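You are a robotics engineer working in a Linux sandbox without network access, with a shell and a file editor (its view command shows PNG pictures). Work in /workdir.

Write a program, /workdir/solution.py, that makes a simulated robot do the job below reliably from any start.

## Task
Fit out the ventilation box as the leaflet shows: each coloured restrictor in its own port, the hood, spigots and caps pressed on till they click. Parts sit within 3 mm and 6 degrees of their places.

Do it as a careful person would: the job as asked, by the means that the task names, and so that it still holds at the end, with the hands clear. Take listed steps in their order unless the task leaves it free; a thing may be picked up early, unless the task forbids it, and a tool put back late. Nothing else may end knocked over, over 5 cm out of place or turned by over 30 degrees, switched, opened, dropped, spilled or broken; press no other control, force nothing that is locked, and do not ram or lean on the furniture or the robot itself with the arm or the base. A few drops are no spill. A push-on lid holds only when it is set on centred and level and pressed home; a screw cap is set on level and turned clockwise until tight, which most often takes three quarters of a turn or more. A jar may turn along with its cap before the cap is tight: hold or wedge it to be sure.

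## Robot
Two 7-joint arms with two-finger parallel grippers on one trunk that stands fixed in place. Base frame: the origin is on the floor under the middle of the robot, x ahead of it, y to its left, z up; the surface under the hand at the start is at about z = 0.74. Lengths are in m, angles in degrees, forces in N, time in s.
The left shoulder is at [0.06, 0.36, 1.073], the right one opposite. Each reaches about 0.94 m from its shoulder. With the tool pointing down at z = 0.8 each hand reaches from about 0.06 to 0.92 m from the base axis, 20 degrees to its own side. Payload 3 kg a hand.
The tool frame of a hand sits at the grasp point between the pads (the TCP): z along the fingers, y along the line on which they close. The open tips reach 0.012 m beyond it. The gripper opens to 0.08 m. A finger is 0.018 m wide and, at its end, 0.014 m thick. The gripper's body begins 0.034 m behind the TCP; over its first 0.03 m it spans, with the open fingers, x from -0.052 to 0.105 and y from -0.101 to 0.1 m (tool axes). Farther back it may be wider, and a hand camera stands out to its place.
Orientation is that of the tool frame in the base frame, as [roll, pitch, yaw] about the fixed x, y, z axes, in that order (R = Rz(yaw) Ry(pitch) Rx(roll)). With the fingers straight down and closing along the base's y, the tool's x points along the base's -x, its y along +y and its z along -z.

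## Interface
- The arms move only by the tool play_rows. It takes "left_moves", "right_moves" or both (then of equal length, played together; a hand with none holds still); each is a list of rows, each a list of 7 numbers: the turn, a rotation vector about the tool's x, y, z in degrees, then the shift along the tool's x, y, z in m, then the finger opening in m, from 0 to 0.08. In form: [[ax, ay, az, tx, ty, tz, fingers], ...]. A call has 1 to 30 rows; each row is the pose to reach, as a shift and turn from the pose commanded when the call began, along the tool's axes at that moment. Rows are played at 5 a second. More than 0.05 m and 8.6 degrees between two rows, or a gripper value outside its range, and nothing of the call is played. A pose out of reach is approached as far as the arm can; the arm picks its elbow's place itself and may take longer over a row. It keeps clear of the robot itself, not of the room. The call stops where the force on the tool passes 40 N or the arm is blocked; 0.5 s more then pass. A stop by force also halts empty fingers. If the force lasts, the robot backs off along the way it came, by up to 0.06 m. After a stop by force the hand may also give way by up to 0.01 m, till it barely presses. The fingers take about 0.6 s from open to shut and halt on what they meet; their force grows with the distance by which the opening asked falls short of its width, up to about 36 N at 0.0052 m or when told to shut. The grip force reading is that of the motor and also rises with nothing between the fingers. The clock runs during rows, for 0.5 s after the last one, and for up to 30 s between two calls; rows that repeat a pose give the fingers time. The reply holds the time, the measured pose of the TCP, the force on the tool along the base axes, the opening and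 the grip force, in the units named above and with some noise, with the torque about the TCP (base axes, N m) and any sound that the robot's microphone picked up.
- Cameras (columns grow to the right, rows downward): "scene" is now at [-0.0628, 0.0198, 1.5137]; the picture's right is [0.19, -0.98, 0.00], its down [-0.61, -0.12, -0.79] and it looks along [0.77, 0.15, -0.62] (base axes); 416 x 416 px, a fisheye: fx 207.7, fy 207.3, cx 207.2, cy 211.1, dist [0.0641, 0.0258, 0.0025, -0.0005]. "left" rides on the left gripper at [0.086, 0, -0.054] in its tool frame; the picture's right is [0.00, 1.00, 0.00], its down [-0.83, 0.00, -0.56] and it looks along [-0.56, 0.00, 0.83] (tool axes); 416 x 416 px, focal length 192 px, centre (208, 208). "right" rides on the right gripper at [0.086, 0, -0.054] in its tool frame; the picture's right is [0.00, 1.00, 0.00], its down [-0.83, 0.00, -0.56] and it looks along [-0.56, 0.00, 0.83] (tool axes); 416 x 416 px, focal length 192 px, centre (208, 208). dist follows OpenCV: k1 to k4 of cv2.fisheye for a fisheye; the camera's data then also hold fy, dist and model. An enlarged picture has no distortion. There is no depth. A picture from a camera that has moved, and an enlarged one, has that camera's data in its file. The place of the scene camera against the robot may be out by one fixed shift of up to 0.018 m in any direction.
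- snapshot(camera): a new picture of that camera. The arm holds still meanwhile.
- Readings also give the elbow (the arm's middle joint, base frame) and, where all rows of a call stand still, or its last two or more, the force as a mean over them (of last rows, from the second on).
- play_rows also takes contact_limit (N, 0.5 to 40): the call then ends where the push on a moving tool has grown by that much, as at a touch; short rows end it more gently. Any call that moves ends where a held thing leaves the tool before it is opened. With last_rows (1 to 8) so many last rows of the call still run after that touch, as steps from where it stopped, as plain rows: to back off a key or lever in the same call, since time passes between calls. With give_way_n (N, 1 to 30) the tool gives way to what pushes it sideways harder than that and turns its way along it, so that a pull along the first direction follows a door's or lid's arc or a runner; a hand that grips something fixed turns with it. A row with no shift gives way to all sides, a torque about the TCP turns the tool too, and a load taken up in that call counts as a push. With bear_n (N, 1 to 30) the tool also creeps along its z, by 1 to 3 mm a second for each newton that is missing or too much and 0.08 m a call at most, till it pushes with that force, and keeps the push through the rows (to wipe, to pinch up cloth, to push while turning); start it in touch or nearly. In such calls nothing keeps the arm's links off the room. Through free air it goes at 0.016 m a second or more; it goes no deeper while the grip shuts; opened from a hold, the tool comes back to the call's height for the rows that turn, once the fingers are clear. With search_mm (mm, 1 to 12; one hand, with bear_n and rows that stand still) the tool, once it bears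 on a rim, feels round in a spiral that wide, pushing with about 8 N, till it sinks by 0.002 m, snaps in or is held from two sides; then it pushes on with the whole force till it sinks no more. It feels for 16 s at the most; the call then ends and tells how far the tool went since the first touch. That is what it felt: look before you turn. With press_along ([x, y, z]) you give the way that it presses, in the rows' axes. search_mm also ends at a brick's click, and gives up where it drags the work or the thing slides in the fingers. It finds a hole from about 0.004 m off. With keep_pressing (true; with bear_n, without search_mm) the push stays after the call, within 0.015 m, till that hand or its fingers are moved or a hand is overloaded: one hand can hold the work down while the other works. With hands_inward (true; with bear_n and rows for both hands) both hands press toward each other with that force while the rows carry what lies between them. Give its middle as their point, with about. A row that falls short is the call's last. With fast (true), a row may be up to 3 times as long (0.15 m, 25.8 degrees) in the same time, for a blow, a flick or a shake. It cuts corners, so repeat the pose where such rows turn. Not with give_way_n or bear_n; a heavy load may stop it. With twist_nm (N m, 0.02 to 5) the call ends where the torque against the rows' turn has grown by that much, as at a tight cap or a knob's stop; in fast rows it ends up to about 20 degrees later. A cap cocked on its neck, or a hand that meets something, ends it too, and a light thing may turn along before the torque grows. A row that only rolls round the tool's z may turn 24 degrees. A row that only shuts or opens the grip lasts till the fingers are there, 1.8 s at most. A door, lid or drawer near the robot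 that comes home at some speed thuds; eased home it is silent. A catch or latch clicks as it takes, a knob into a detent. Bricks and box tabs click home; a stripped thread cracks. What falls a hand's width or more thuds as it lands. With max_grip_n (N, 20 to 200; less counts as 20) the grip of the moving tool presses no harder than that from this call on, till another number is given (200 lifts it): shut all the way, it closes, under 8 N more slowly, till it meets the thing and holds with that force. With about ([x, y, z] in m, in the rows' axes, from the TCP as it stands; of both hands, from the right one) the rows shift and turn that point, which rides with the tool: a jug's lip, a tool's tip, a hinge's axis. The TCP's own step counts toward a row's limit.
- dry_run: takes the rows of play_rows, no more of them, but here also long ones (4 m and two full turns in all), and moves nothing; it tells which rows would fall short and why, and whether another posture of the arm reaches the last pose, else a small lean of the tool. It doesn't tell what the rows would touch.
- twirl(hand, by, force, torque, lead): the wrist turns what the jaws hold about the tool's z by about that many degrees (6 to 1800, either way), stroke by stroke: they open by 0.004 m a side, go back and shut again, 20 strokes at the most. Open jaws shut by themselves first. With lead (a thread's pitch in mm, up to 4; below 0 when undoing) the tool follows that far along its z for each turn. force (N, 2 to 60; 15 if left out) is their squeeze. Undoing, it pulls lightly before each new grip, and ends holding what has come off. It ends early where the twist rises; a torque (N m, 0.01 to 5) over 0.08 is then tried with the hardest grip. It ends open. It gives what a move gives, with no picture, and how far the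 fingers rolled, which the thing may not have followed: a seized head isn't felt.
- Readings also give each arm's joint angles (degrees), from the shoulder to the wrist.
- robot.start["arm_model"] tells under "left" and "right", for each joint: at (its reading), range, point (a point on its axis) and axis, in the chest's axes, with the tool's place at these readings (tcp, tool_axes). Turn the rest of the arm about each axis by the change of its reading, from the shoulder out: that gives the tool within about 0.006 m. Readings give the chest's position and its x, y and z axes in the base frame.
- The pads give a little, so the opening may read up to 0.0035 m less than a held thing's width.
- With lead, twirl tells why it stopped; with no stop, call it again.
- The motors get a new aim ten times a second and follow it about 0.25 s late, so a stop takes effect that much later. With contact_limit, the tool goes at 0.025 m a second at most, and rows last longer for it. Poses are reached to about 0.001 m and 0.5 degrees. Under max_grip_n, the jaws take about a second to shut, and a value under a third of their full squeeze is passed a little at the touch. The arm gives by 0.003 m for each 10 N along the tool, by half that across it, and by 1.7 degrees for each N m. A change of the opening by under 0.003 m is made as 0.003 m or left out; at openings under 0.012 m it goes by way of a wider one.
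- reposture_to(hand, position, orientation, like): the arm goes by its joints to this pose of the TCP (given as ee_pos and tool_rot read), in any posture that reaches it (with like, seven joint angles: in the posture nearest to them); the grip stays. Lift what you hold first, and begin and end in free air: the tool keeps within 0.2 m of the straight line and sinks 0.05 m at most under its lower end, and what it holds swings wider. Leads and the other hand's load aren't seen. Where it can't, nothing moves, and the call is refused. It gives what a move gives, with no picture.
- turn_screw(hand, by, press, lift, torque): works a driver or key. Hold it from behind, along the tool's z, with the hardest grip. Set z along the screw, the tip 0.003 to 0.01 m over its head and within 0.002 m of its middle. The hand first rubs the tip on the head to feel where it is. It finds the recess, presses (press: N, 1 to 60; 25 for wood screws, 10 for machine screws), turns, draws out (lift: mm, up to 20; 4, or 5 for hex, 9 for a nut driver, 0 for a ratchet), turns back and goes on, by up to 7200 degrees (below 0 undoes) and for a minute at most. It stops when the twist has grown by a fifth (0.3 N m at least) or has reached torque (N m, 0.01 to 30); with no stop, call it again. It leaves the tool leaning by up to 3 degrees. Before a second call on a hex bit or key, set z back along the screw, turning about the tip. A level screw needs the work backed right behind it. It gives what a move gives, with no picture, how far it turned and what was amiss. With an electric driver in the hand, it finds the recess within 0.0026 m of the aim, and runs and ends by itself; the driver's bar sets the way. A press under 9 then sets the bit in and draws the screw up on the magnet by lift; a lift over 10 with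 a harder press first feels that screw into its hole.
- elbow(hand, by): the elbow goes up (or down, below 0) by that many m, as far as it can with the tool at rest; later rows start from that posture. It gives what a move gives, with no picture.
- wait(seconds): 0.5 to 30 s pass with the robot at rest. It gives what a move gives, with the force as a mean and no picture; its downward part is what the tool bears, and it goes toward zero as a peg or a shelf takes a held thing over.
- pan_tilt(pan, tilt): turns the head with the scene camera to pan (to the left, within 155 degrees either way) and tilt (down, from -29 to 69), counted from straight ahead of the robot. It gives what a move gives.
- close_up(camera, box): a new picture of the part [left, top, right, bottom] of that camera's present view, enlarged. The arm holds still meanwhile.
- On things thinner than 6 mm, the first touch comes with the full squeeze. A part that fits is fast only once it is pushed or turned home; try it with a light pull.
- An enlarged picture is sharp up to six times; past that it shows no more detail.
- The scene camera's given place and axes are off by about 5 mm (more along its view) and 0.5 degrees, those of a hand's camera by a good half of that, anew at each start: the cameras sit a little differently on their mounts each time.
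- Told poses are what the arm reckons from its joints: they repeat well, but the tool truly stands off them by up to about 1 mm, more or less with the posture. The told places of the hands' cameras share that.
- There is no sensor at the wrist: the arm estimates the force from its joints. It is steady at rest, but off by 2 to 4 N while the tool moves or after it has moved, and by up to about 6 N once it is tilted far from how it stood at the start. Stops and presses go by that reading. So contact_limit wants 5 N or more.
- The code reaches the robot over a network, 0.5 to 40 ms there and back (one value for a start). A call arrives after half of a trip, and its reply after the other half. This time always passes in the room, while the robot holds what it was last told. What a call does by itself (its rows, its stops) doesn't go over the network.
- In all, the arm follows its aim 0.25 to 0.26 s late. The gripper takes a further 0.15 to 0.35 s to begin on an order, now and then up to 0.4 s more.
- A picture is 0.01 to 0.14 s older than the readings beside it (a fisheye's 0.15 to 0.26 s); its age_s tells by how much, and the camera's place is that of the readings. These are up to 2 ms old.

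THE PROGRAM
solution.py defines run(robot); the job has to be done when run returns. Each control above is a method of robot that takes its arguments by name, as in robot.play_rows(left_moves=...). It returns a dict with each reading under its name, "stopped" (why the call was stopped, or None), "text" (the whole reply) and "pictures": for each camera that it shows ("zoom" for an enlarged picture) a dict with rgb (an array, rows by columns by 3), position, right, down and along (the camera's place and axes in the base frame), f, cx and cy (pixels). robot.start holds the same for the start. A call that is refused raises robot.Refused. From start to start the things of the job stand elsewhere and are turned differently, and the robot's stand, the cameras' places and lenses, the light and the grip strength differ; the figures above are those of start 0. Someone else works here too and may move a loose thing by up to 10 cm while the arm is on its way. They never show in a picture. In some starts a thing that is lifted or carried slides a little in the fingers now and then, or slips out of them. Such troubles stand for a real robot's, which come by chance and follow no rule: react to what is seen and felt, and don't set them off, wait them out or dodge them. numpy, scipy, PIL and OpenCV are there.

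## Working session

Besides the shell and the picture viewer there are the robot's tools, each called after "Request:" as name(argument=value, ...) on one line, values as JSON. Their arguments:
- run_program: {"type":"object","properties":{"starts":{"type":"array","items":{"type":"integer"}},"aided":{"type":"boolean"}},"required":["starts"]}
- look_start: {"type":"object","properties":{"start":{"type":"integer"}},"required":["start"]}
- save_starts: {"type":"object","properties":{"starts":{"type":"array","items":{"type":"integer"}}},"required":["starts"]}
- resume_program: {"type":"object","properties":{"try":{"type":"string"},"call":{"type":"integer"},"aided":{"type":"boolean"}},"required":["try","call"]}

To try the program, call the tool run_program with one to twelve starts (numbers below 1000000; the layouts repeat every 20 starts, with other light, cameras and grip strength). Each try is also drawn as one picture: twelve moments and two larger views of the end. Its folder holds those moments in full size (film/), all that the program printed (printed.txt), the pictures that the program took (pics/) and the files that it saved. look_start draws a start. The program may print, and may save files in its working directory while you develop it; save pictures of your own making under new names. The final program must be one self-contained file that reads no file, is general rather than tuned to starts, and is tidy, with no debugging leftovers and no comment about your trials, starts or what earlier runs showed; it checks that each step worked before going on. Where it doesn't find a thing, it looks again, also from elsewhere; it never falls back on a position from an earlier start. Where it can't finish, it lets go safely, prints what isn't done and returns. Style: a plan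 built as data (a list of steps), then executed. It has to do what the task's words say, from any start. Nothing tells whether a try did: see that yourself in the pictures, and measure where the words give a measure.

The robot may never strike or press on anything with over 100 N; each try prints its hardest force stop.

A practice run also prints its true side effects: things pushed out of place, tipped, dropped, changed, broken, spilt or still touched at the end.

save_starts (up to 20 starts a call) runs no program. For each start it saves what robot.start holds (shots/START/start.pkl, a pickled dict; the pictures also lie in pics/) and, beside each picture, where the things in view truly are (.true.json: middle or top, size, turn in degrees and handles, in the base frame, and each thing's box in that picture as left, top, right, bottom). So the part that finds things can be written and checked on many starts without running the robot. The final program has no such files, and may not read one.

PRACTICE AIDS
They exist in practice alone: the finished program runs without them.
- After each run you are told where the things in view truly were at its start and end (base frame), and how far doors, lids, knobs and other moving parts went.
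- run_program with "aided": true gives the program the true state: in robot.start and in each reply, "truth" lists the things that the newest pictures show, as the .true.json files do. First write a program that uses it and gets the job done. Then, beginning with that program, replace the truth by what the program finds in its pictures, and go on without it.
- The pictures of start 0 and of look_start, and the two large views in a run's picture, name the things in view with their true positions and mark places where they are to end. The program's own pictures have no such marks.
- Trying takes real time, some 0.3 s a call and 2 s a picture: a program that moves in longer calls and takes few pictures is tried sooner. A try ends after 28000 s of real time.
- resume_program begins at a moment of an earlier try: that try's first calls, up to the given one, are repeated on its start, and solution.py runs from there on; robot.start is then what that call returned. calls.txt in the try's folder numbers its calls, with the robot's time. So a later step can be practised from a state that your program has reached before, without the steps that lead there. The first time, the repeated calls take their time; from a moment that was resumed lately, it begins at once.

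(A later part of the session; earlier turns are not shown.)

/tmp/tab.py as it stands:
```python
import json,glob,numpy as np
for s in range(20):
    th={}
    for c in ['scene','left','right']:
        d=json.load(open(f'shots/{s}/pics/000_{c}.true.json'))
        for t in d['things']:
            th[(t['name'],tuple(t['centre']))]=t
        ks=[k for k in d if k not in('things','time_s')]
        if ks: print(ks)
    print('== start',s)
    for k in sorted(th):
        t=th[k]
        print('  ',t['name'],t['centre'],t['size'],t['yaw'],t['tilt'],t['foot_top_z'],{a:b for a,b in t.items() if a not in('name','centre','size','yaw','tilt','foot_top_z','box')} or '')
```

View /tmp/all.png

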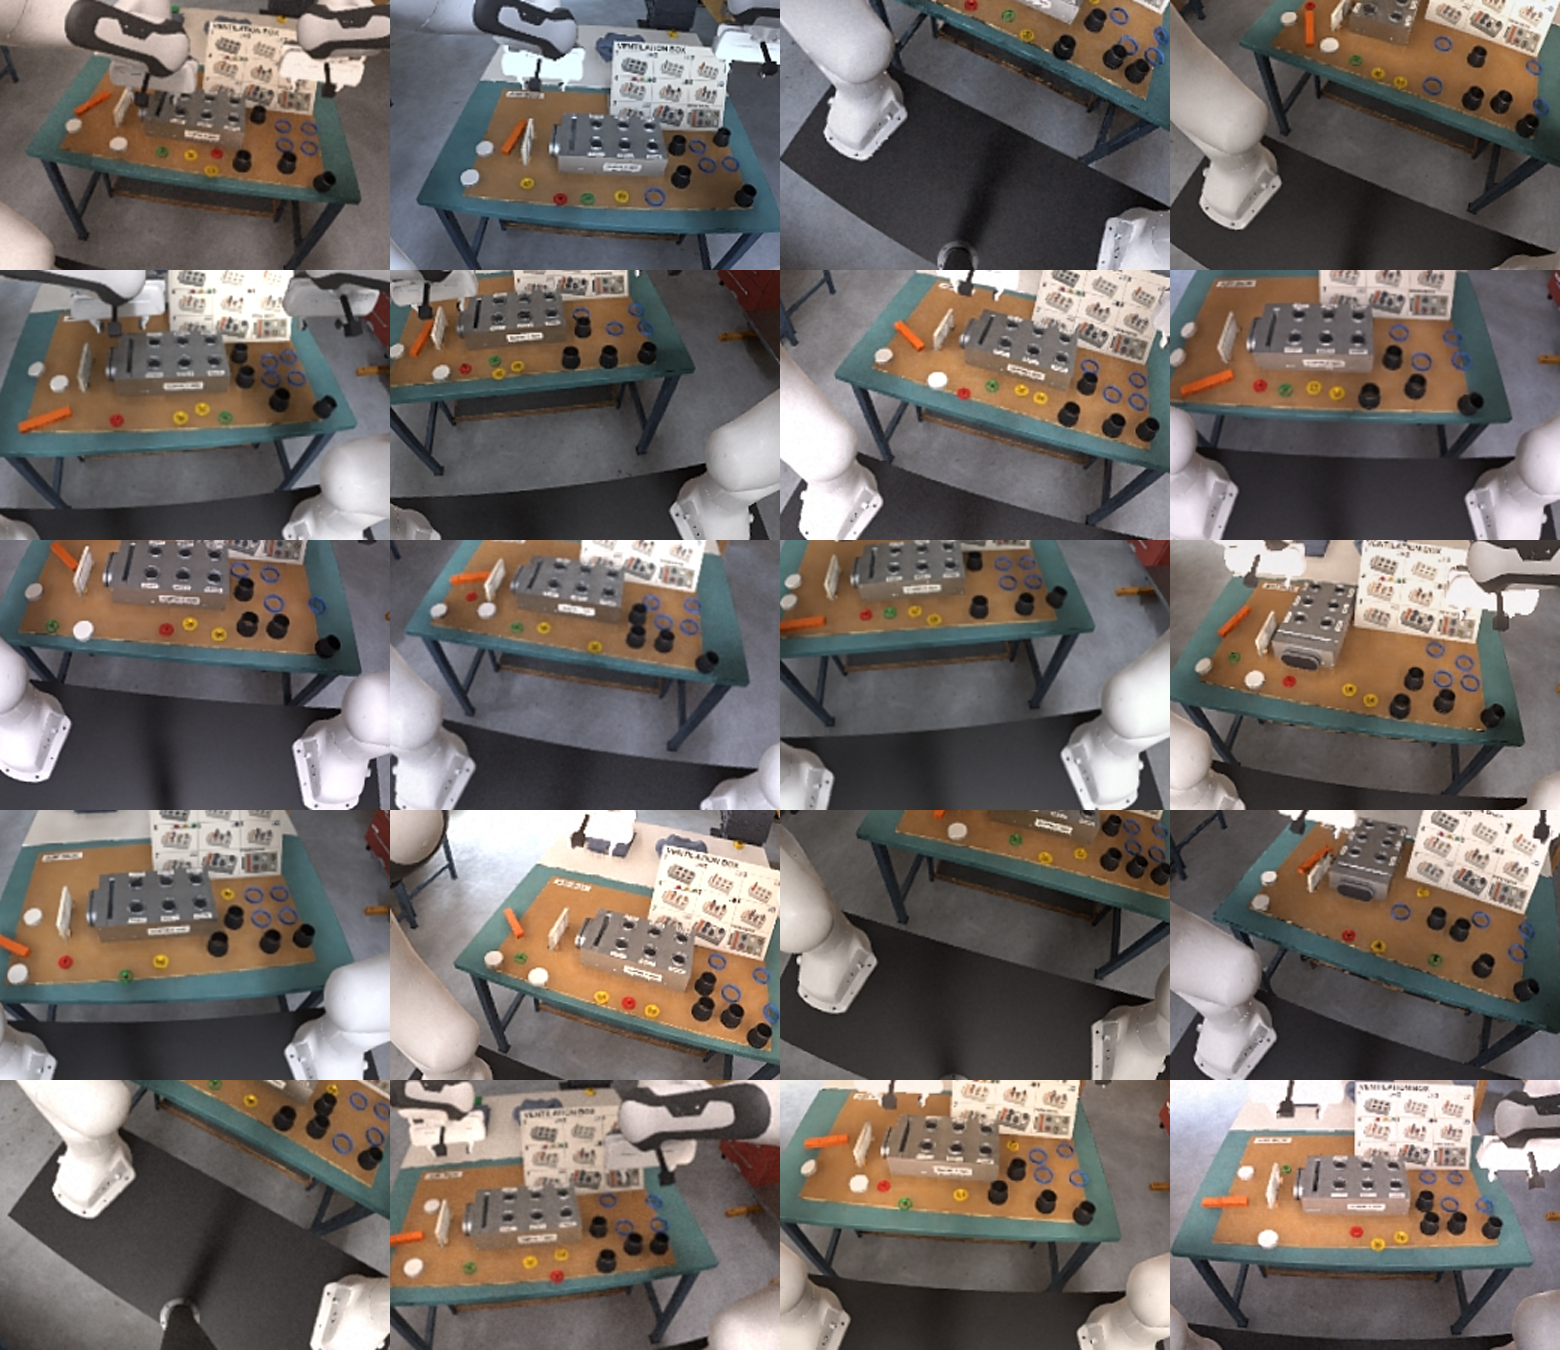

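```bash
cd /workdir; python /tmp/tab.py | grep -E "start|housing|hood|filter|cap| [1-9][0-9]* \[0.7" | cut -c1-120 | sed -n '45,200p'
cat > solution.py <<'E'
import numpy as np, cv2
from scipy.spatial.transform import Rotation as Ro
def save(n,p):
    cv2.imwrite(n+'.png',p['rgb'][...,::-1])
def run(robot):
    print(robot.start.get('truth'))
    r=robot.reposture_to(hand='left',position=[0.35,0.55,1.1],orientation=[180,0,180])
    print(r['text'])
    r=robot.reposture_to(hand='right',position=[0.35,-0.55,1.1],orientation=[180,0,180])
    r=robot.pan_tilt(pan=0,tilt=40)
    print(r['text'], r['pictures'].keys())
    r=robot.snapshot(camera='scene')
    print(r['text'])
    r=robot.close_up(camera='scene',box=[180,150,280,250])
    print(r['text']); print({k:v for k,v in r['pictures']['zoom'].items() if k!='rgb'}, r['pictures']['zoom']['rgb'].shape)
    r=robot.close_up(camera='scene',box=[130,180,230,280])
    r=robot.reposture_to(hand='right',position=[0.66,-0.1,1.05],orientation=[180,25,180])
    print(r['text'])
    r=robot.snapshot(camera='right')
    r=robot.close_up(camera='right',box=[104,60,312,268])
    print(r['text']); print({k:v for k,v in r['pictures']['zoom'].items() if k!='rgb'}, r['pictures']['zoom']['rgb'].shape)
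    r=robot.reposture_to(hand='right',position=[0.35,-0.55,1.1],orientation=[180,0,180])
    r=robot.reposture_to(hand='left',position=[0.66,0.12,1.0],orientation=[180,-15,180])
    r=robot.snapshot(camera='left')
    r=robot.close_up(camera='left',box=[104,60,312,268])
E
```

```text
   pleated filter [0.492, 0.38, 0.785] [0.012, 0.14, 0.072] -90.0 0 [0.749, 0.821] 
   white blanking cap [0.432, 0.548, 0.756] [0.058, 0.058, 0.016] -105.0 18 [0.738, 0.774] 
== start 8
   air distribution housing [0.516, 0.086, 0.793] [0.35, 0.19, 0.089] -89.0 0 [0.749, 0.838] 
   black duct spigot [0.329, -0.377, 0.77] [0.058, 0.058, 0.05] 27.0 12 [0.738, 0.803] 
   blue duct seal [0.479, -0.374, 0.752] [0.059, 0.059, 0.011] -59.0 12 [0.738, 0.765] 
   orange filter hood [0.589, 0.435, 0.759] [0.026, 0.156, 0.021] -41.0 0 [0.749, 0.77] 
   pleated filter [0.506, 0.336, 0.785] [0.012, 0.14, 0.072] -89.0 0 [0.749, 0.821] 
   white blanking cap [0.316, 0.292, 0.757] [0.058, 0.058, 0.016] 99.0 0 [0.749, 0.765] 
== start 9
   air distribution housing [0.657, 0.152, 0.793] [0.35, 0.19, 0.089] -91.0 0 [0.749, 0.838] 
   black duct spigot [0.453, -0.293, 0.771] [0.058, 0.058, 0.05] -165.0 14 [0.737, 0.805] 
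   orange filter hood [0.68, 0.506, 0.759] [0.026, 0.156, 0.021] -162.0 0 [0.749, 0.77] 
   pleated filter [0.658, 0.402, 0.785] [0.012, 0.14, 0.072] -91.0 0 [0.749, 0.821] 
   white blanking cap [0.538, 0.394, 0.757] [0.058, 0.058, 0.016] 18.0 0 [0.749, 0.765] 
== start 10
   air distribution housing [0.676, 0.073, 0.793] [0.35, 0.19, 0.089] -91.0 0 [0.749, 0.838] 
   black duct spigot [0.526, -0.383, 0.771] [0.058, 0.058, 0.05] 131.0 14 [0.737, 0.805] 
   orange filter hood [0.51, 0.411, 0.759] [0.026, 0.156, 0.021] -177.0 0 [0.749, 0.77] 
   pleated filter [0.677, 0.323, 0.785] [0.012, 0.14, 0.072] -91.0 0 [0.749, 0.821] 
   white blanking cap [0.613, 0.478, 0.757] [0.058, 0.058, 0.016] 58.0 0 [0.749, 0.765] 
== start 11
   air distribution housing [0.656, 0.209, 0.793] [0.35, 0.19, 0.089] -5.0 0 [0.749, 0.838] 
   black duct spigot [0.385, -0.339, 0.771] [0.058, 0.058, 0.05] 138.0 13 [0.737, 0.805] 
   orange filter hood [0.654, 0.513, 0.759] [0.026, 0.156, 0.021] 72.0 0 [0.749, 0.77] 
   pleated filter [0.589, 0.363, 0.785] [0.012, 0.14, 0.072] -93.0 0 [0.749, 0.821] 
   white blanking cap [0.422, 0.353, 0.757] [0.058, 0.058, 0.016] -160.0 0 [0.749, 0.765] 
== start 12
   air distribution housing [0.487, 0.039, 0.793] [0.35, 0.19, 0.089] -88.0 0 [0.749, 0.838] 
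   orange filter hood [0.38, 0.454, 0.759] [0.026, 0.156, 0.021] -26.0 7 [0.74, 0.778] 
   pleated filter [0.472, 0.289, 0.785] [0.012, 0.14, 0.072] -88.0 0 [0.749, 0.821] 
   white blanking cap [0.482, 0.403, 0.757] [0.058, 0.058, 0.016] -158.0 0 [0.749, 0.765] 
== start 13
   air distribution housing [0.603, 0.078, 0.793] [0.35, 0.19, 0.089] -90.0 0 [0.749, 0.838] 
   blue duct seal [0.508, -0.37, 0.754] [0.059, 0.059, 0.011] -77.0 17 [0.738, 0.769] 
   orange filter hood [0.596, 0.501, 0.759] [0.026, 0.156, 0.021] 137.0 7 [0.74, 0.777] 
   pleated filter [0.599, 0.328, 0.785] [0.012, 0.14, 0.072] -90.0 0 [0.749, 0.821] 
   white blanking cap [0.415, 0.32, 0.757] [0.058, 0.058, 0.016] 143.0 0 [0.749, 0.765] 
== start 14
   air distribution housing [0.678, -0.025, 0.793] [0.35, 0.19, 0.089] -88.0 0 [0.749, 0.838] 
   orange filter hood [0.616, 0.272, 0.759] [0.026, 0.156, 0.021] -92.0 0 [0.749, 0.77] 
   pleated filter [0.666, 0.225, 0.785] [0.012, 0.14, 0.072] -88.0 0 [0.749, 0.821] 
   white blanking cap [0.502, 0.198, 0.757] [0.058, 0.058, 0.016] 179.0 0 [0.749, 0.765] 
== start 15
   air distribution housing [0.713, 0.253, 0.793] [0.35, 0.19, 0.089] 3.0 0 [0.749, 0.838] 
   black duct spigot [0.399, -0.309, 0.773] [0.058, 0.058, 0.05] 29.0 18 [0.737, 0.808] 
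   blue duct seal [0.623, -0.312, 0.754] [0.059, 0.059, 0.011] -39.0 17 [0.736, 0.771] 
   orange filter hood [0.669, 0.441, 0.759] [0.026, 0.156, 0.021] 73.0 0 [0.749, 0.77] 
   pleated filter [0.593, 0.388, 0.785] [0.012, 0.14, 0.072] -92.0 0 [0.749, 0.821] 
   white blanking cap [0.525, 0.55, 0.757] [0.058, 0.058, 0.016] 132.0 0 [0.749, 0.765] 
== start 16
   air distribution housing [0.584, 0.15, 0.793] [0.35, 0.19, 0.089] -92.0 0 [0.749, 0.838] 
   orange filter hood [0.63, 0.535, 0.759] [0.026, 0.156, 0.021] -158.0 0 [0.749, 0.77] 
   pleated filter [0.586, 0.401, 0.785] [0.012, 0.14, 0.072] -92.0 0 [0.749, 0.821] 
   white blanking cap [0.401, 0.41, 0.757] [0.058, 0.058, 0.016] -162.0 0 [0.749, 0.765] 
== start 17
   air distribution housing [0.615, 0.038, 0.793] [0.35, 0.19, 0.089] -92.0 0 [0.749, 0.838] 
   blue duct seal [0.652, -0.419, 0.752] [0.059, 0.059, 0.011] -28.0 13 [0.738, 0.767] 
   orange filter hood [0.585, 0.439, 0.759] [0.026, 0.156, 0.021] 7.0 0 [0.749, 0.77] 
   pleated filter [0.618, 0.288, 0.785] [0.012, 0.14, 0.072] -92.0 0 [0.749, 0.821] 
   white blanking cap [0.473, 0.37, 0.757] [0.058, 0.058, 0.016] 30.0 0 [0.749, 0.765] 
== start 18
   air distribution housing [0.588, 0.095, 0.793] [0.35, 0.19, 0.089] -92.0 0 [0.749, 0.838] 
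   orange filter hood [0.619, 0.495, 0.759] [0.026, 0.156, 0.021] -169.0 0 [0.749, 0.77] 
   pleated filter [0.591, 0.345, 0.785] [0.012, 0.14, 0.072] -92.0 0 [0.749, 0.821] 
   white blanking cap [0.451, 0.33, 0.757] [0.058, 0.058, 0.016] -92.0 0 [0.749, 0.765] 
== start 19
   air distribution housing [0.634, 0.015, 0.793] [0.35, 0.19, 0.089] -88.0 0 [0.749, 0.838] 
   orange filter hood [0.565, 0.425, 0.759] [0.026, 0.156, 0.021] 5.0 0 [0.749, 0.77] 
   pleated filter [0.622, 0.265, 0.785] [0.012, 0.14, 0.072] -88.0 0 [0.749, 0.821] 
   white blanking cap [0.432, 0.249, 0.757] [0.058, 0.058, 0.016] -177.0 0 [0.749, 0.765] 
```

Request:
run_program(starts=[0], aided=true)

```text
start 0: the program ran to its end; ended at 15 s after 13 calls; force stops 0; side effects: none; picture: runs/003_start0/film.png
truly, at the start (base frame, m): air distribution housing middle [0.712, 0.119, 0.793], turned -91.0 degrees; pleated filter middle [0.71, 0.369, 0.785], turned -91.0 degrees; green flow restrictor middle [0.559, 0.193, 0.76], turned 100.0 degrees; yellow flow restrictor middle [0.512, 0.032, 0.76], turned 12.0 degrees; red flow restrictor middle [0.583, 0.022, 0.76], turned -1.0 degrees; yellow flow restrictor middle [0.561, 0.101, 0.76], turned -91.0 degrees; blue duct seal middle [0.653, -0.2, 0.754], turned -91.0 degrees; blue duct seal middle [0.652, -0.285, 0.754], turned -91.0 degrees; blue duct seal middle [0.743, -0.201, 0.754], turned -91.0 degrees; blue duct seal middle [0.746, -0.297, 0.754], turned -101.0 degrees; orange filter hood middle [0.734, 0.501, 0.759], turned -121.0 degrees; black duct spigot middle [0.55, -0.059, 0.774], turned 158.0 degrees; black duct spigot middle [0.563, -0.199, 0.774], turned -91.0 degrees; black duct spigot middle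 [0.505, -0.312, 0.772], turned 130.0 degrees; black duct spigot middle [0.772, -0.109, 0.774], turned -63.0 degrees; white blanking cap middle [0.556, 0.337, 0.757], turned -100.0 degrees
truly, at the end (base frame, m): air distribution housing middle [0.712, 0.119, 0.793], turned -91.0 degrees; pleated filter middle [0.71, 0.369, 0.785], turned -91.0 degrees; green flow restrictor middle [0.559, 0.193, 0.76], turned 100.0 degrees; yellow flow restrictor middle [0.512, 0.032, 0.76], turned 12.0 degrees; red flow restrictor middle [0.583, 0.022, 0.76], turned -1.0 degrees; yellow flow restrictor middle [0.561, 0.101, 0.76], turned -91.0 degrees; blue duct seal middle [0.653, -0.2, 0.754], turned -91.0 degrees; blue duct seal middle [0.652, -0.285, 0.754], turned -91.0 degrees; blue duct seal middle [0.743, -0.201, 0.754], turned -91.0 degrees; blue duct seal middle [0.746, -0.297, 0.754], turned -101.0 degrees; orange filter hood middle [0.734, 0.501, 0.759], turned -121.0 degrees; black duct spigot middle [0.55, -0.059, 0.774], turned 158.0 degrees; black duct spigot middle [0.563, -0.199, 0.774], turned -91.0 degrees; black duct spigot middle [0.505, -0.312, 0.772], turned 130.0 degrees; black duct spigot middle [0.772, -0.109, 0.774], turned -63.0 degrees; white blanking cap middle [0.556, 0.337, 0.757], turned -100.0 degrees
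]
right_tool_rot: [180.0, 0.1, -180.0]
right_ft_force: [1.0, -0.1, -0.1]
right_torque: [0.08, 0.19, 0.1]
right_grip_width: 0.0799
right_grasp_force: 0.1
right_joint angles: [13.0, -3.1, 4.9, 123.8, 0.3, 59.2, 17.8]
right_elbow: [0.1221, -0.3381, 1.3929]
chest position: [-0.0002, 0.0003, 1.073]
chest axes: [[1.0, 0.0003, 0.0], [-0.0003, 1.0, -0.0002], [0.0, 0.0002, 1.0]]
head pan, tilt: [11.1, 38.2]
clock: 5.4
left_ee_pos: [0.3498, 0.55, 1.1001]
left_tool_rot: [-179.9, 0.0, 179.8]
left_ft_force: [1.5, 0.4, 0.2]
left_torque: [-0.14, 0.08, 0.06]
left_grip_width: 0.0799
left_grasp_force: 0.1
left_joint angles: [0.2, -43.3, -28.6, 148.8, -20.1, 71.9, -15.1]
left_elbow: [-0.104, 0.3999, 1.3529]
right_ee_pos: [0.3505, -0.5499, 1.0996]
right_tool_rot: [180.0, -0.2, -180.0]
right_ft_force: [1.5, -0.5, -0.2]
right_torque: [0.18, 0.11, 0.09]
right_grip_width: 0.0799
right_grasp_force: 0.0
right_joint angles: [-8.9, -40.4, -21.0, 149.1, -14.4, 70.0, -20.1]
right_elbow: [-0.0891, -0.3671, 1.3638]
chest position: [-0.0001, 0.0001, 1.073]
chest axes: [[1.0, 0.0, 0.0], [0.0, 1.0, 0.0], [0.0, 0.0, 1.0]]
head pan, tilt: [0.1, 40.1] dict_keys([])
taken
3.94 times; it has an f, cx and cy of its own
{'position': array([-6.2600e-02,  1.0000e-04,  1.5103e+00]), 'right': array([ 0.001, -1.   ,  0.   ]), 'down': array([-6.438e-01, -7.000e-04, -7.652e-01]), 'along': array([ 0.7652,  0.0008, -0.6438]), 'f': 818.7, 'cx': 111.0, 'cy': 255.5, 'age_s': 0.245} (416, 416, 3)
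clock: 8.5
left_ee_pos: [0.3498, 0.5501, 1.1002]
left_tool_rot: [-179.9, 0.0, 179.8]
left_ft_force: [0.6, 1.4, -0.5]
left_torque: [-0.08, -0.05, 0.05]
left_grip_width: 0.0799
left_grasp_force: 0.0
left_joint angles: [0.2, -43.3, -28.6, 148.8, -20.1, 72.0, -15.1]
left_elbow: [-0.104, 0.3999, 1.3529]
right_ee_pos: [0.6606, -0.101, 1.0501]
right_tool_rot: [-179.9, 24.8, 180.0]
right_ft_force: [0.2, -1.3, -2.7]
right_torque: [0.12, -0.01, 0.09]
right_grip_width: 0.0799
right_grasp_force: 0.1
right_joint angles: [42.9, 10.6, -19.1, 116.4, -13.0, 31.5, 34.6]
right_elbow: [0.1769, -0.2881, 1.3691]
chest position: [-0.0001, 0.0001, 1.073]
chest axes: [[1.0, 0.0, 0.0], [0.0, 1.0, 0.0], [0.0, 0.0, 1.0]]
head pan, tilt: [0.1, 40.1]
2.00 times; it has an f, cx and cy of its own
{'position': array([ 0.5588, -0.0999,  1.0631]), 'right': array([ 0.0022,  1.    , -0.0013]), 'down': array([5.133e-01, 1.000e-04, 8.582e-01]), 'along': array([ 0.8582, -0.0026, -0.5133]), 'f': 384.8, 'cx': 208.0, 'cy': 296.0, 'age_s': 0.02} (416, 416, 3)
```

```bash
cd /workdir; ls -R runs/003_start0; cat runs/003_start0/calls.txt; head -c 1500 runs/003_start0/printed.txt; cd runs/003_start0/pics; python - <<'E'
import cv2,glob,numpy as np
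fs=sorted(glob.glob('*.png'));print(fs)
ims=[cv2.imread(f) for f in fs if not f.startswith('000')]
while len(ims)%4: ims.append(ims[0]*0)
cv2.imwrite('/tmp/a.png',np.vstack([np.hstack(ims[i:i+4]) for i in range(0,len(ims),4)]))
E
```

```text
runs/003_start0:
calls.txt
film
film.png
pics
printed.txt
solution.py

runs/003_start0/film:
00_0s.png
01_0s.png
02_5s.png
03_5s.png
04_5s.png
05_5s.png
06_5s.png
07_12s.png
08_12s.png
09_12s.png
10_15s.png
11_15s.png

runs/003_start0/pics:
000_left.json
000_left.png
000_right.json
000_right.png
000_scene.json
000_scene.png
005_scene.json
005_scene.png
006_zoom.json
006_zoom.png
007_zoom.json
007_zoom.png
009_right.json
009_right.png
010_zoom.json
010_zoom.png
014_left.json
014_left.png
015_zoom.json
015_zoom.png
1 1.8 s reposture_to
2 4.3 s reposture_to
3 5.4 s pan_tilt
4 5.5 s snapshot
5 5.5 s close_up
6 5.5 s close_up
7 8.5 s reposture_to
8 8.5 s snapshot
9 8.5 s close_up
10 11.7 s reposture_to
11 14.6 s reposture_to
12 14.6 s snapshot
13 14.7 s close_up
[{'name': 'air distribution housing', 'centre': [0.712, 0.119, 0.793], 'size': [0.35, 0.19, 0.089], 'yaw': -91.0, 'tilt': 0, 'foot_top_z': [0.749, 0.838]}, {'name': 'pleated filter', 'centre': [0.71, 0.369, 0.785], 'size': [0.012, 0.14, 0.072], 'yaw': -91.0, 'tilt': 0, 'foot_top_z': [0.749, 0.821]}, {'name': 'green flow restrictor', 'centre': [0.559, 0.193, 0.76], 'size': [0.04, 0.04, 0.022], 'yaw': 100.0, 'tilt': 0, 'foot_top_z': [0.749, 0.771]}, {'name': 'yellow flow restrictor', 'centre': [0.512, 0.032, 0.76], 'size': [0.04, 0.04, 0.022], 'yaw': 12.0, 'tilt': 0, 'foot_top_z': [0.749, 0.771]}, {'name': 'red flow restrictor', 'centre': [0.583, 0.022, 0.76], 'size': [0.04, 0.04, 0.022], 'yaw': -1.0, 'tilt': 0, 'foot_top_z': [0.749, 0.771]}, {'name': 'yellow flow restrictor', 'centre':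 [0.561, 0.101, 0.76], 'size': [0.04, 0.04, 0.022], 'yaw': -91.0, 'tilt': 0, 'foot_top_z': [0.749, 0.771]}, {'name': 'blue duct seal', 'centre': [0.653, -0.2, 0.754], 'size': [0.059, 0.059, 0.011], 'yaw': -91.0, 'tilt': 0, 'foot_top_z': [0.749, 0.76]}, {'name': 'blue duct seal', 'centre': [0.652, -0.285, 0.754], 'size': [0.059, 0.059, 0.011], 'yaw': -91.0, 'tilt': 0, 'foot_top_z': [0.749, 0.76]}, {'name': 'blue duct seal', 'centre': [0.743, -0.201, 0.754], 'size': [0.059, 0.059, 0.011], 'yaw': -91.0, 'tilt': 0, 'foot_top_z': [0.749, 0.76]}, {'name': 'blue duct seal', 'centre': [0.746, -0.297, 0.754], 'size': [0.059, 0.059, 0.011], 'yaw': -101.0, 'tilt': 0, 'foot_top_z': [0.749, 0.76]}, {'name': '['000_left.png', '000_right.png', '000_scene.png', '005_scene.png', '006_zoom.png', '007_zoom.png', '009_right.png', '010_zoom.png', '014_left.png', '015_zoom.png']
```

View /tmp/a.png

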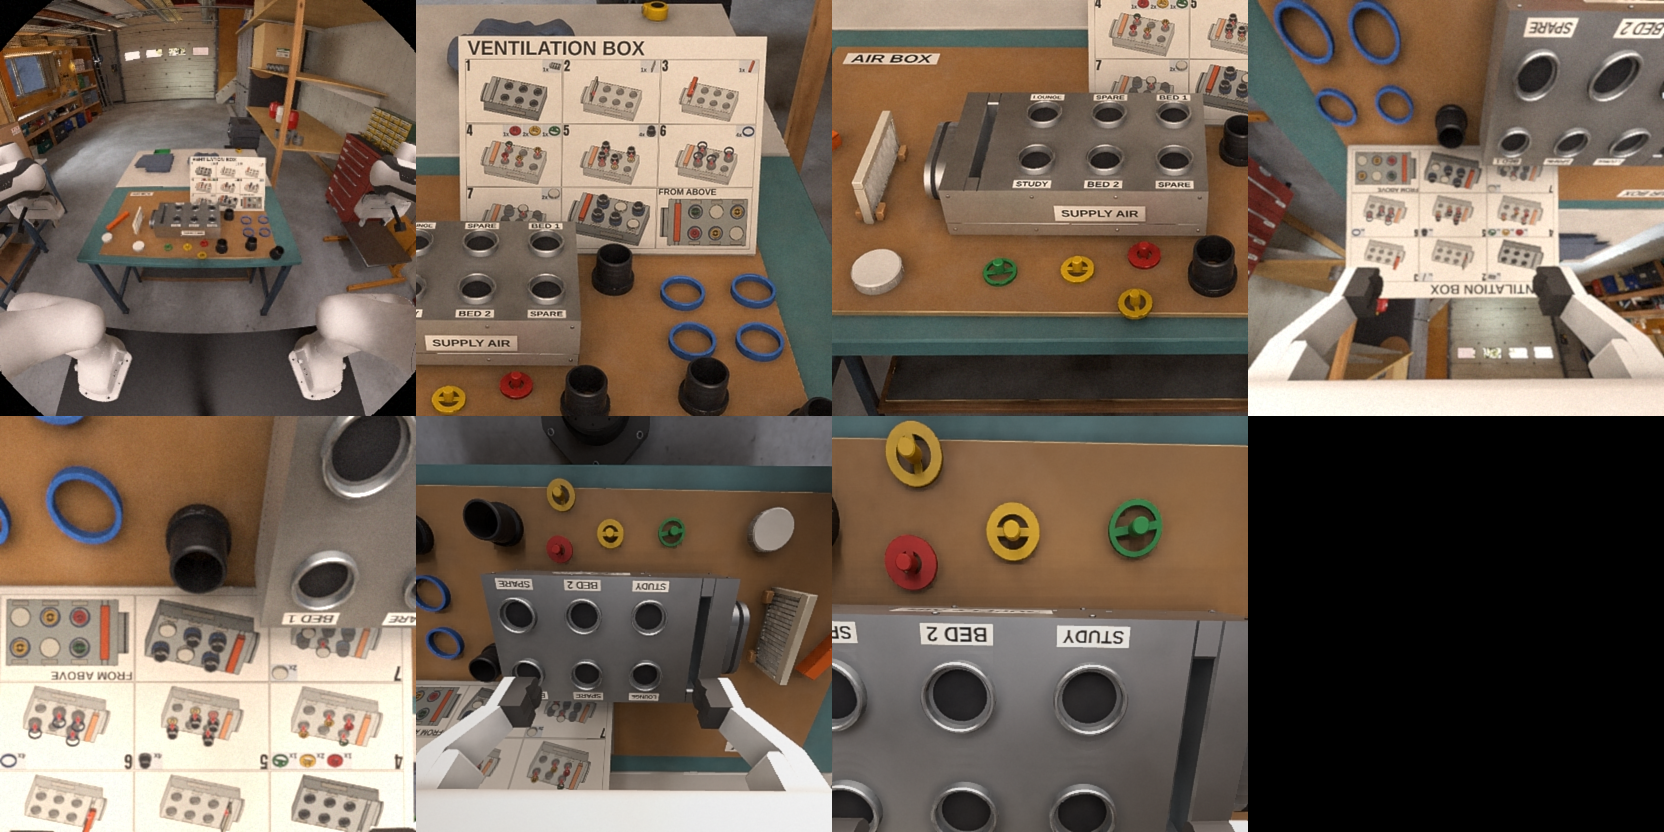

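View /workdir/runs/003_start0/film.png

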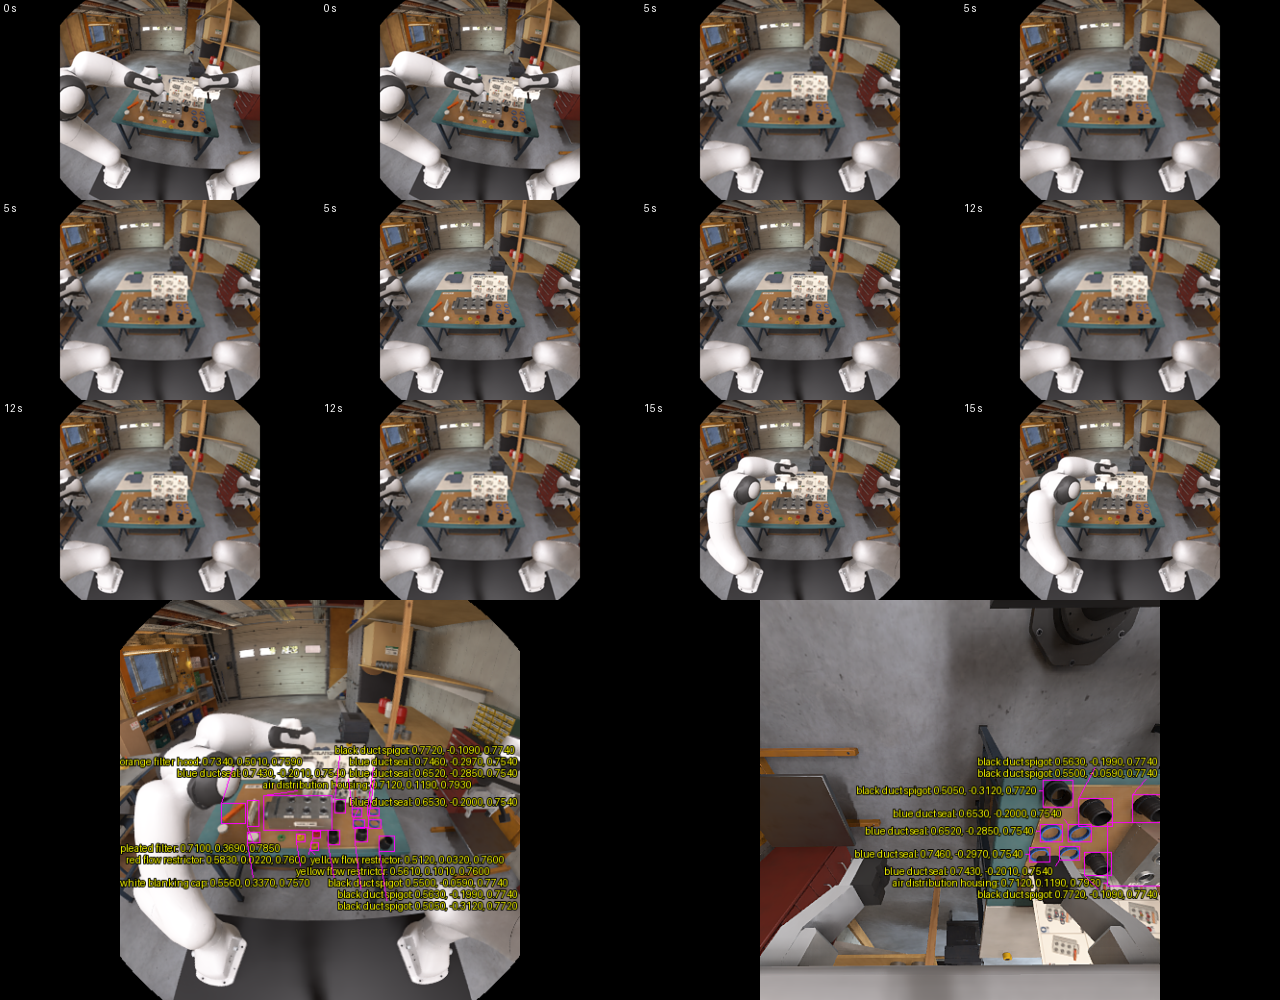

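```bash
cd /workdir; cat > solution.py <<'E'
import numpy as np, cv2
from scipy.spatial.transform import Rotation as Ro
def proj(p,X):
    d=np.array(X)-p['position']
    return np.array([p['cx']+p['f']*d@p['right']/(d@p['along']),p['cy']+p['f']*d@p['down']/(d@p['along'])])
def zoom(robot,cam,p,X,half):
    u=proj(p,X); u=np.clip(u,half,416-half)
    return robot.close_up(camera=cam,box=[int(u[0]-half),int(u[1]-half),int(u[0]-half)+2*half,int(u[1]-half)+2*half])
def run(robot):
    r=robot.reposture_to(hand='left',position=[0.35,0.55,1.1],orientation=[180,0,180])
    r=robot.reposture_to(hand='right',position=[0.70,-0.13,1.03],orientation=[180,5,180])
    r=robot.reposture_to(hand='right',position=[0.72,-0.13,1.1],orientation=[180,25,180])
    r=robot.snapshot(camera='right')
    p=r['pictures']['right']
    for v in (190,225,260):
        for u in (140,195,250):
            robot.close_up(camera='right',box=[u-35,v-35,u+35,v+35])
E
```

```text
(no output)
```

Request:
run_program(starts=[0], aided=true)

```text
start 0: the program ran to its end; ended at 5 s after 13 calls; force stops 0; side effects: none; picture: runs/004_start0/film.png
truly, at the start (base frame, m): air distribution housing middle [0.712, 0.119, 0.793], turned -91.0 degrees; pleated filter middle [0.71, 0.369, 0.785], turned -91.0 degrees; green flow restrictor middle [0.559, 0.193, 0.76], turned 100.0 degrees; yellow flow restrictor middle [0.512, 0.032, 0.76], turned 12.0 degrees; red flow restrictor middle [0.583, 0.022, 0.76], turned -1.0 degrees; yellow flow restrictor middle [0.561, 0.101, 0.76], turned -91.0 degrees; blue duct seal middle [0.653, -0.2, 0.754], turned -91.0 degrees; blue duct seal middle [0.652, -0.285, 0.754], turned -91.0 degrees; blue duct seal middle [0.743, -0.201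, 0.754], turned -91.0 degrees; blue duct seal middle [0.746, -0.297, 0.754], turned -101.0 degrees; orange filter hood middle [0.734, 0.501, 0.759], turned -121.0 degrees; black duct spigot middle [0.55, -0.059, 0.774], turned 158.0 degrees; black duct spigot middle [0.563, -0.199, 0.774], turned -91.0 degrees; black duct spigot middle [0.505, -0.312, 0.772], turned 130.0 degrees; black duct spigot middle [0.772, -0.109, 0.774], turned -63.0 degrees; white blanking cap middle [0.556, 0.337, 0.757], turned -100.0 degrees
truly, at the end (base frame, m): air distribution housing middle [0.712, 0.119, 0.793], turned -91.0 degrees; pleated filter middle [0.71, 0.369, 0.785], turned -91.0 degrees; green flow restrictor middle [0.559, 0.193, 0.76], turned 100.0 degrees; yellow flow restrictor middle [0.512, 0.032, 0.76], turned 12.0 degrees; red flow restrictor middle [0.583, 0.022, 0.76], turned -1.0 degrees; yellow flow restrictor middle [0.561, 0.101, 0.76], turned -91.0 degrees; blue duct seal middle [0.653, -0.2, 0.754], turned -91.0 degrees; blue duct seal middle [0.652, -0.285, 0.754], turned -91.0 degrees; blue duct seal middle [0.743, -0.201, 0.754], turned -91.0 degrees; blue duct seal middle [0.746, -0.297, 0.754], turned -101.0 degrees; orange filter hood middle [0.734, 0.501, 0.759], turned -121.0 degrees; black duct spigot middle [0.55, -0.059, 0.774], turned 158.0 degrees; black duct spigot middle [0.563, -0.199, 0.774], turned -91.0 degrees; black duct spigot middle [0.505, -0.312, 0.772], turned 130.0 degrees; black duct spigot middle [0.772, -0.109, 0.774], turned -63.0 degrees; white blanking cap middle [0.556, 0.337, 0.757], turned -100.0 degrees
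```

```bash
cd /workdir; mkdir -p dev; cat > dev/mont.py <<'E'
import cv2,glob,numpy as np,sys,os
# usage: mont.py out cols files...
out=sys.argv[1]; n=int(sys.argv[2]); fs=sys.argv[3:]
rot=os.environ.get('ROT'); sc=float(os.environ.get('SC',1))
ims=[]
for f in fs:
    im=cv2.imread(f)
    if rot: im=np.ascontiguousarray(im[::-1,::-1])
    im=cv2.resize(im,(int(416*sc),int(416*sc)),interpolation=cv2.INTER_AREA if sc<1 else cv2.INTER_CUBIC)
    cv2.putText(im,os.path.basename(f)[:-4],(2,12),0,0.45,(0,255,255),1)
    ims.append(im)
while len(ims)%n: ims.append(ims[0]*0)
cv2.imwrite(out,np.vstack([np.hstack(ims[i:i+n]) for i in range(0,len(ims),n)]))
E
ROT=1 python dev/mont.py /tmp/a.png 3 $(ls runs/004_start0/pics/*zoom.png | sort -r)  runs/004_start0/pics/00[1-9]_right.png
```

```text
(no output)
```

View /tmp/a.png

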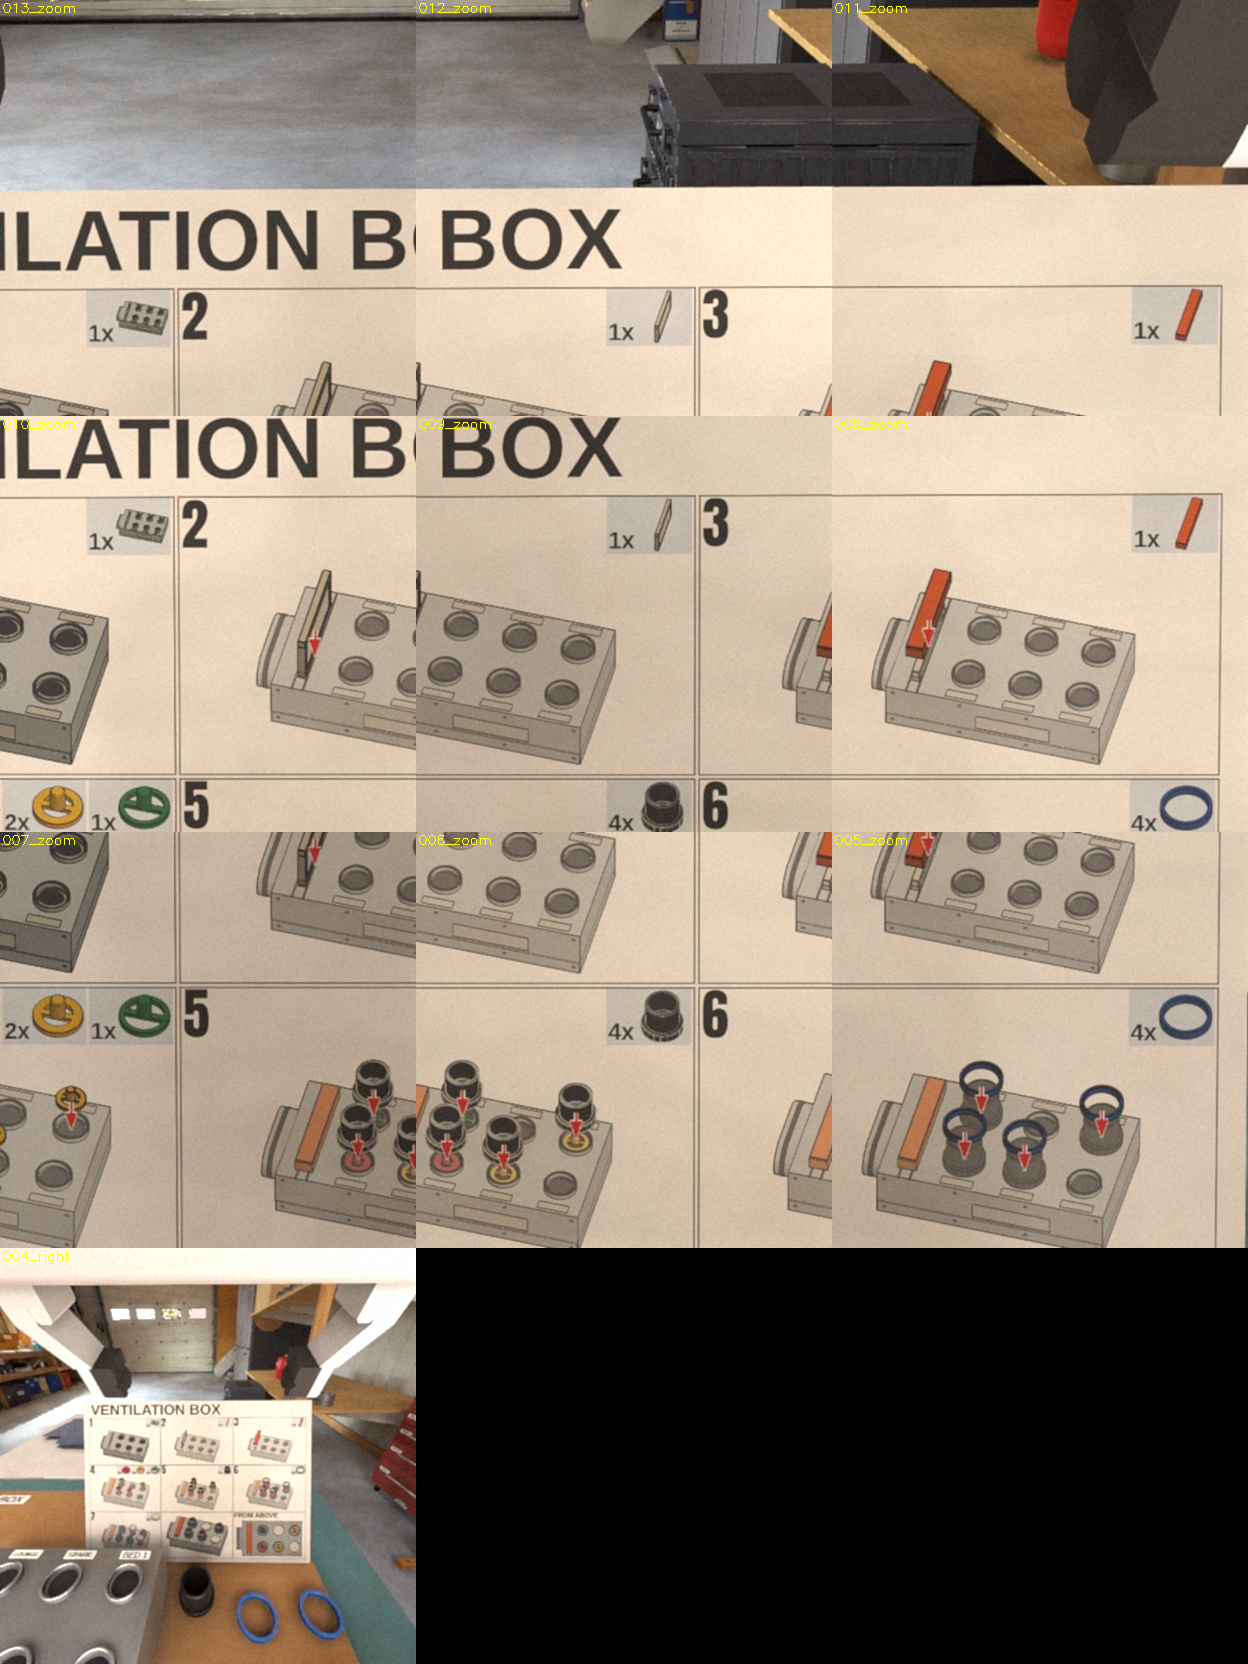

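```bash
cd /workdir; cat > solution.py <<'E'
import numpy as np, cv2, json
def fish(p,X):
    d=np.array(X)-p['position']
    x,y,z=d@p['right'],d@p['down'],d@p['along']
    r=np.hypot(x,y); t=np.arctan2(r,z); k=p['dist']
    td=t*(1+k[0]*t**2+k[1]*t**4+k[2]*t**6+k[3]*t**8)
    return np.array([p['cx']+p['f']*td*x/r,p['cy']+p['fy']*td*y/r])
def run(robot):
    r=robot.reposture_to(hand='left',position=[0.30,0.62,1.12],orientation=[180,0,180])
    r=robot.reposture_to(hand='right',position=[0.30,-0.62,1.12],orientation=[180,0,180])
    r=robot.pan_tilt(pan=0,tilt=48)
    r=robot.snapshot(camera='scene')
    p=r['pictures']['scene']
    T=r['truth']
    json.dump(T,open('truth.json','w'))
    h=[t for t in T if 'housing' in t['name']][0]
    def z(X,half):
        u=np.round(fish(p,X)).astype(int)
        return robot.close_up(camera='scene',box=[int(u[0]-half),int(u[1]-half),int(u[0]+half),int(u[1]+half)])
    f=[t for t in T if 'pleated' in t['name']][0]
    c=np.array(h['centre'])
    if abs(abs(h['yaw'])-90)>30: c=c+[-0.07,-0.11,0]
    z(c+[0.2,-0.27,0.05],50)
    z(h['centre'],50)
    z(c+[-0.05,0.33,-0.04],60)
    z(c+[-0.05,-0.3,-0.04],60)
    z(c+[-0.05,0.0,-0.04],135)
E
```

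```text
(no output)
```

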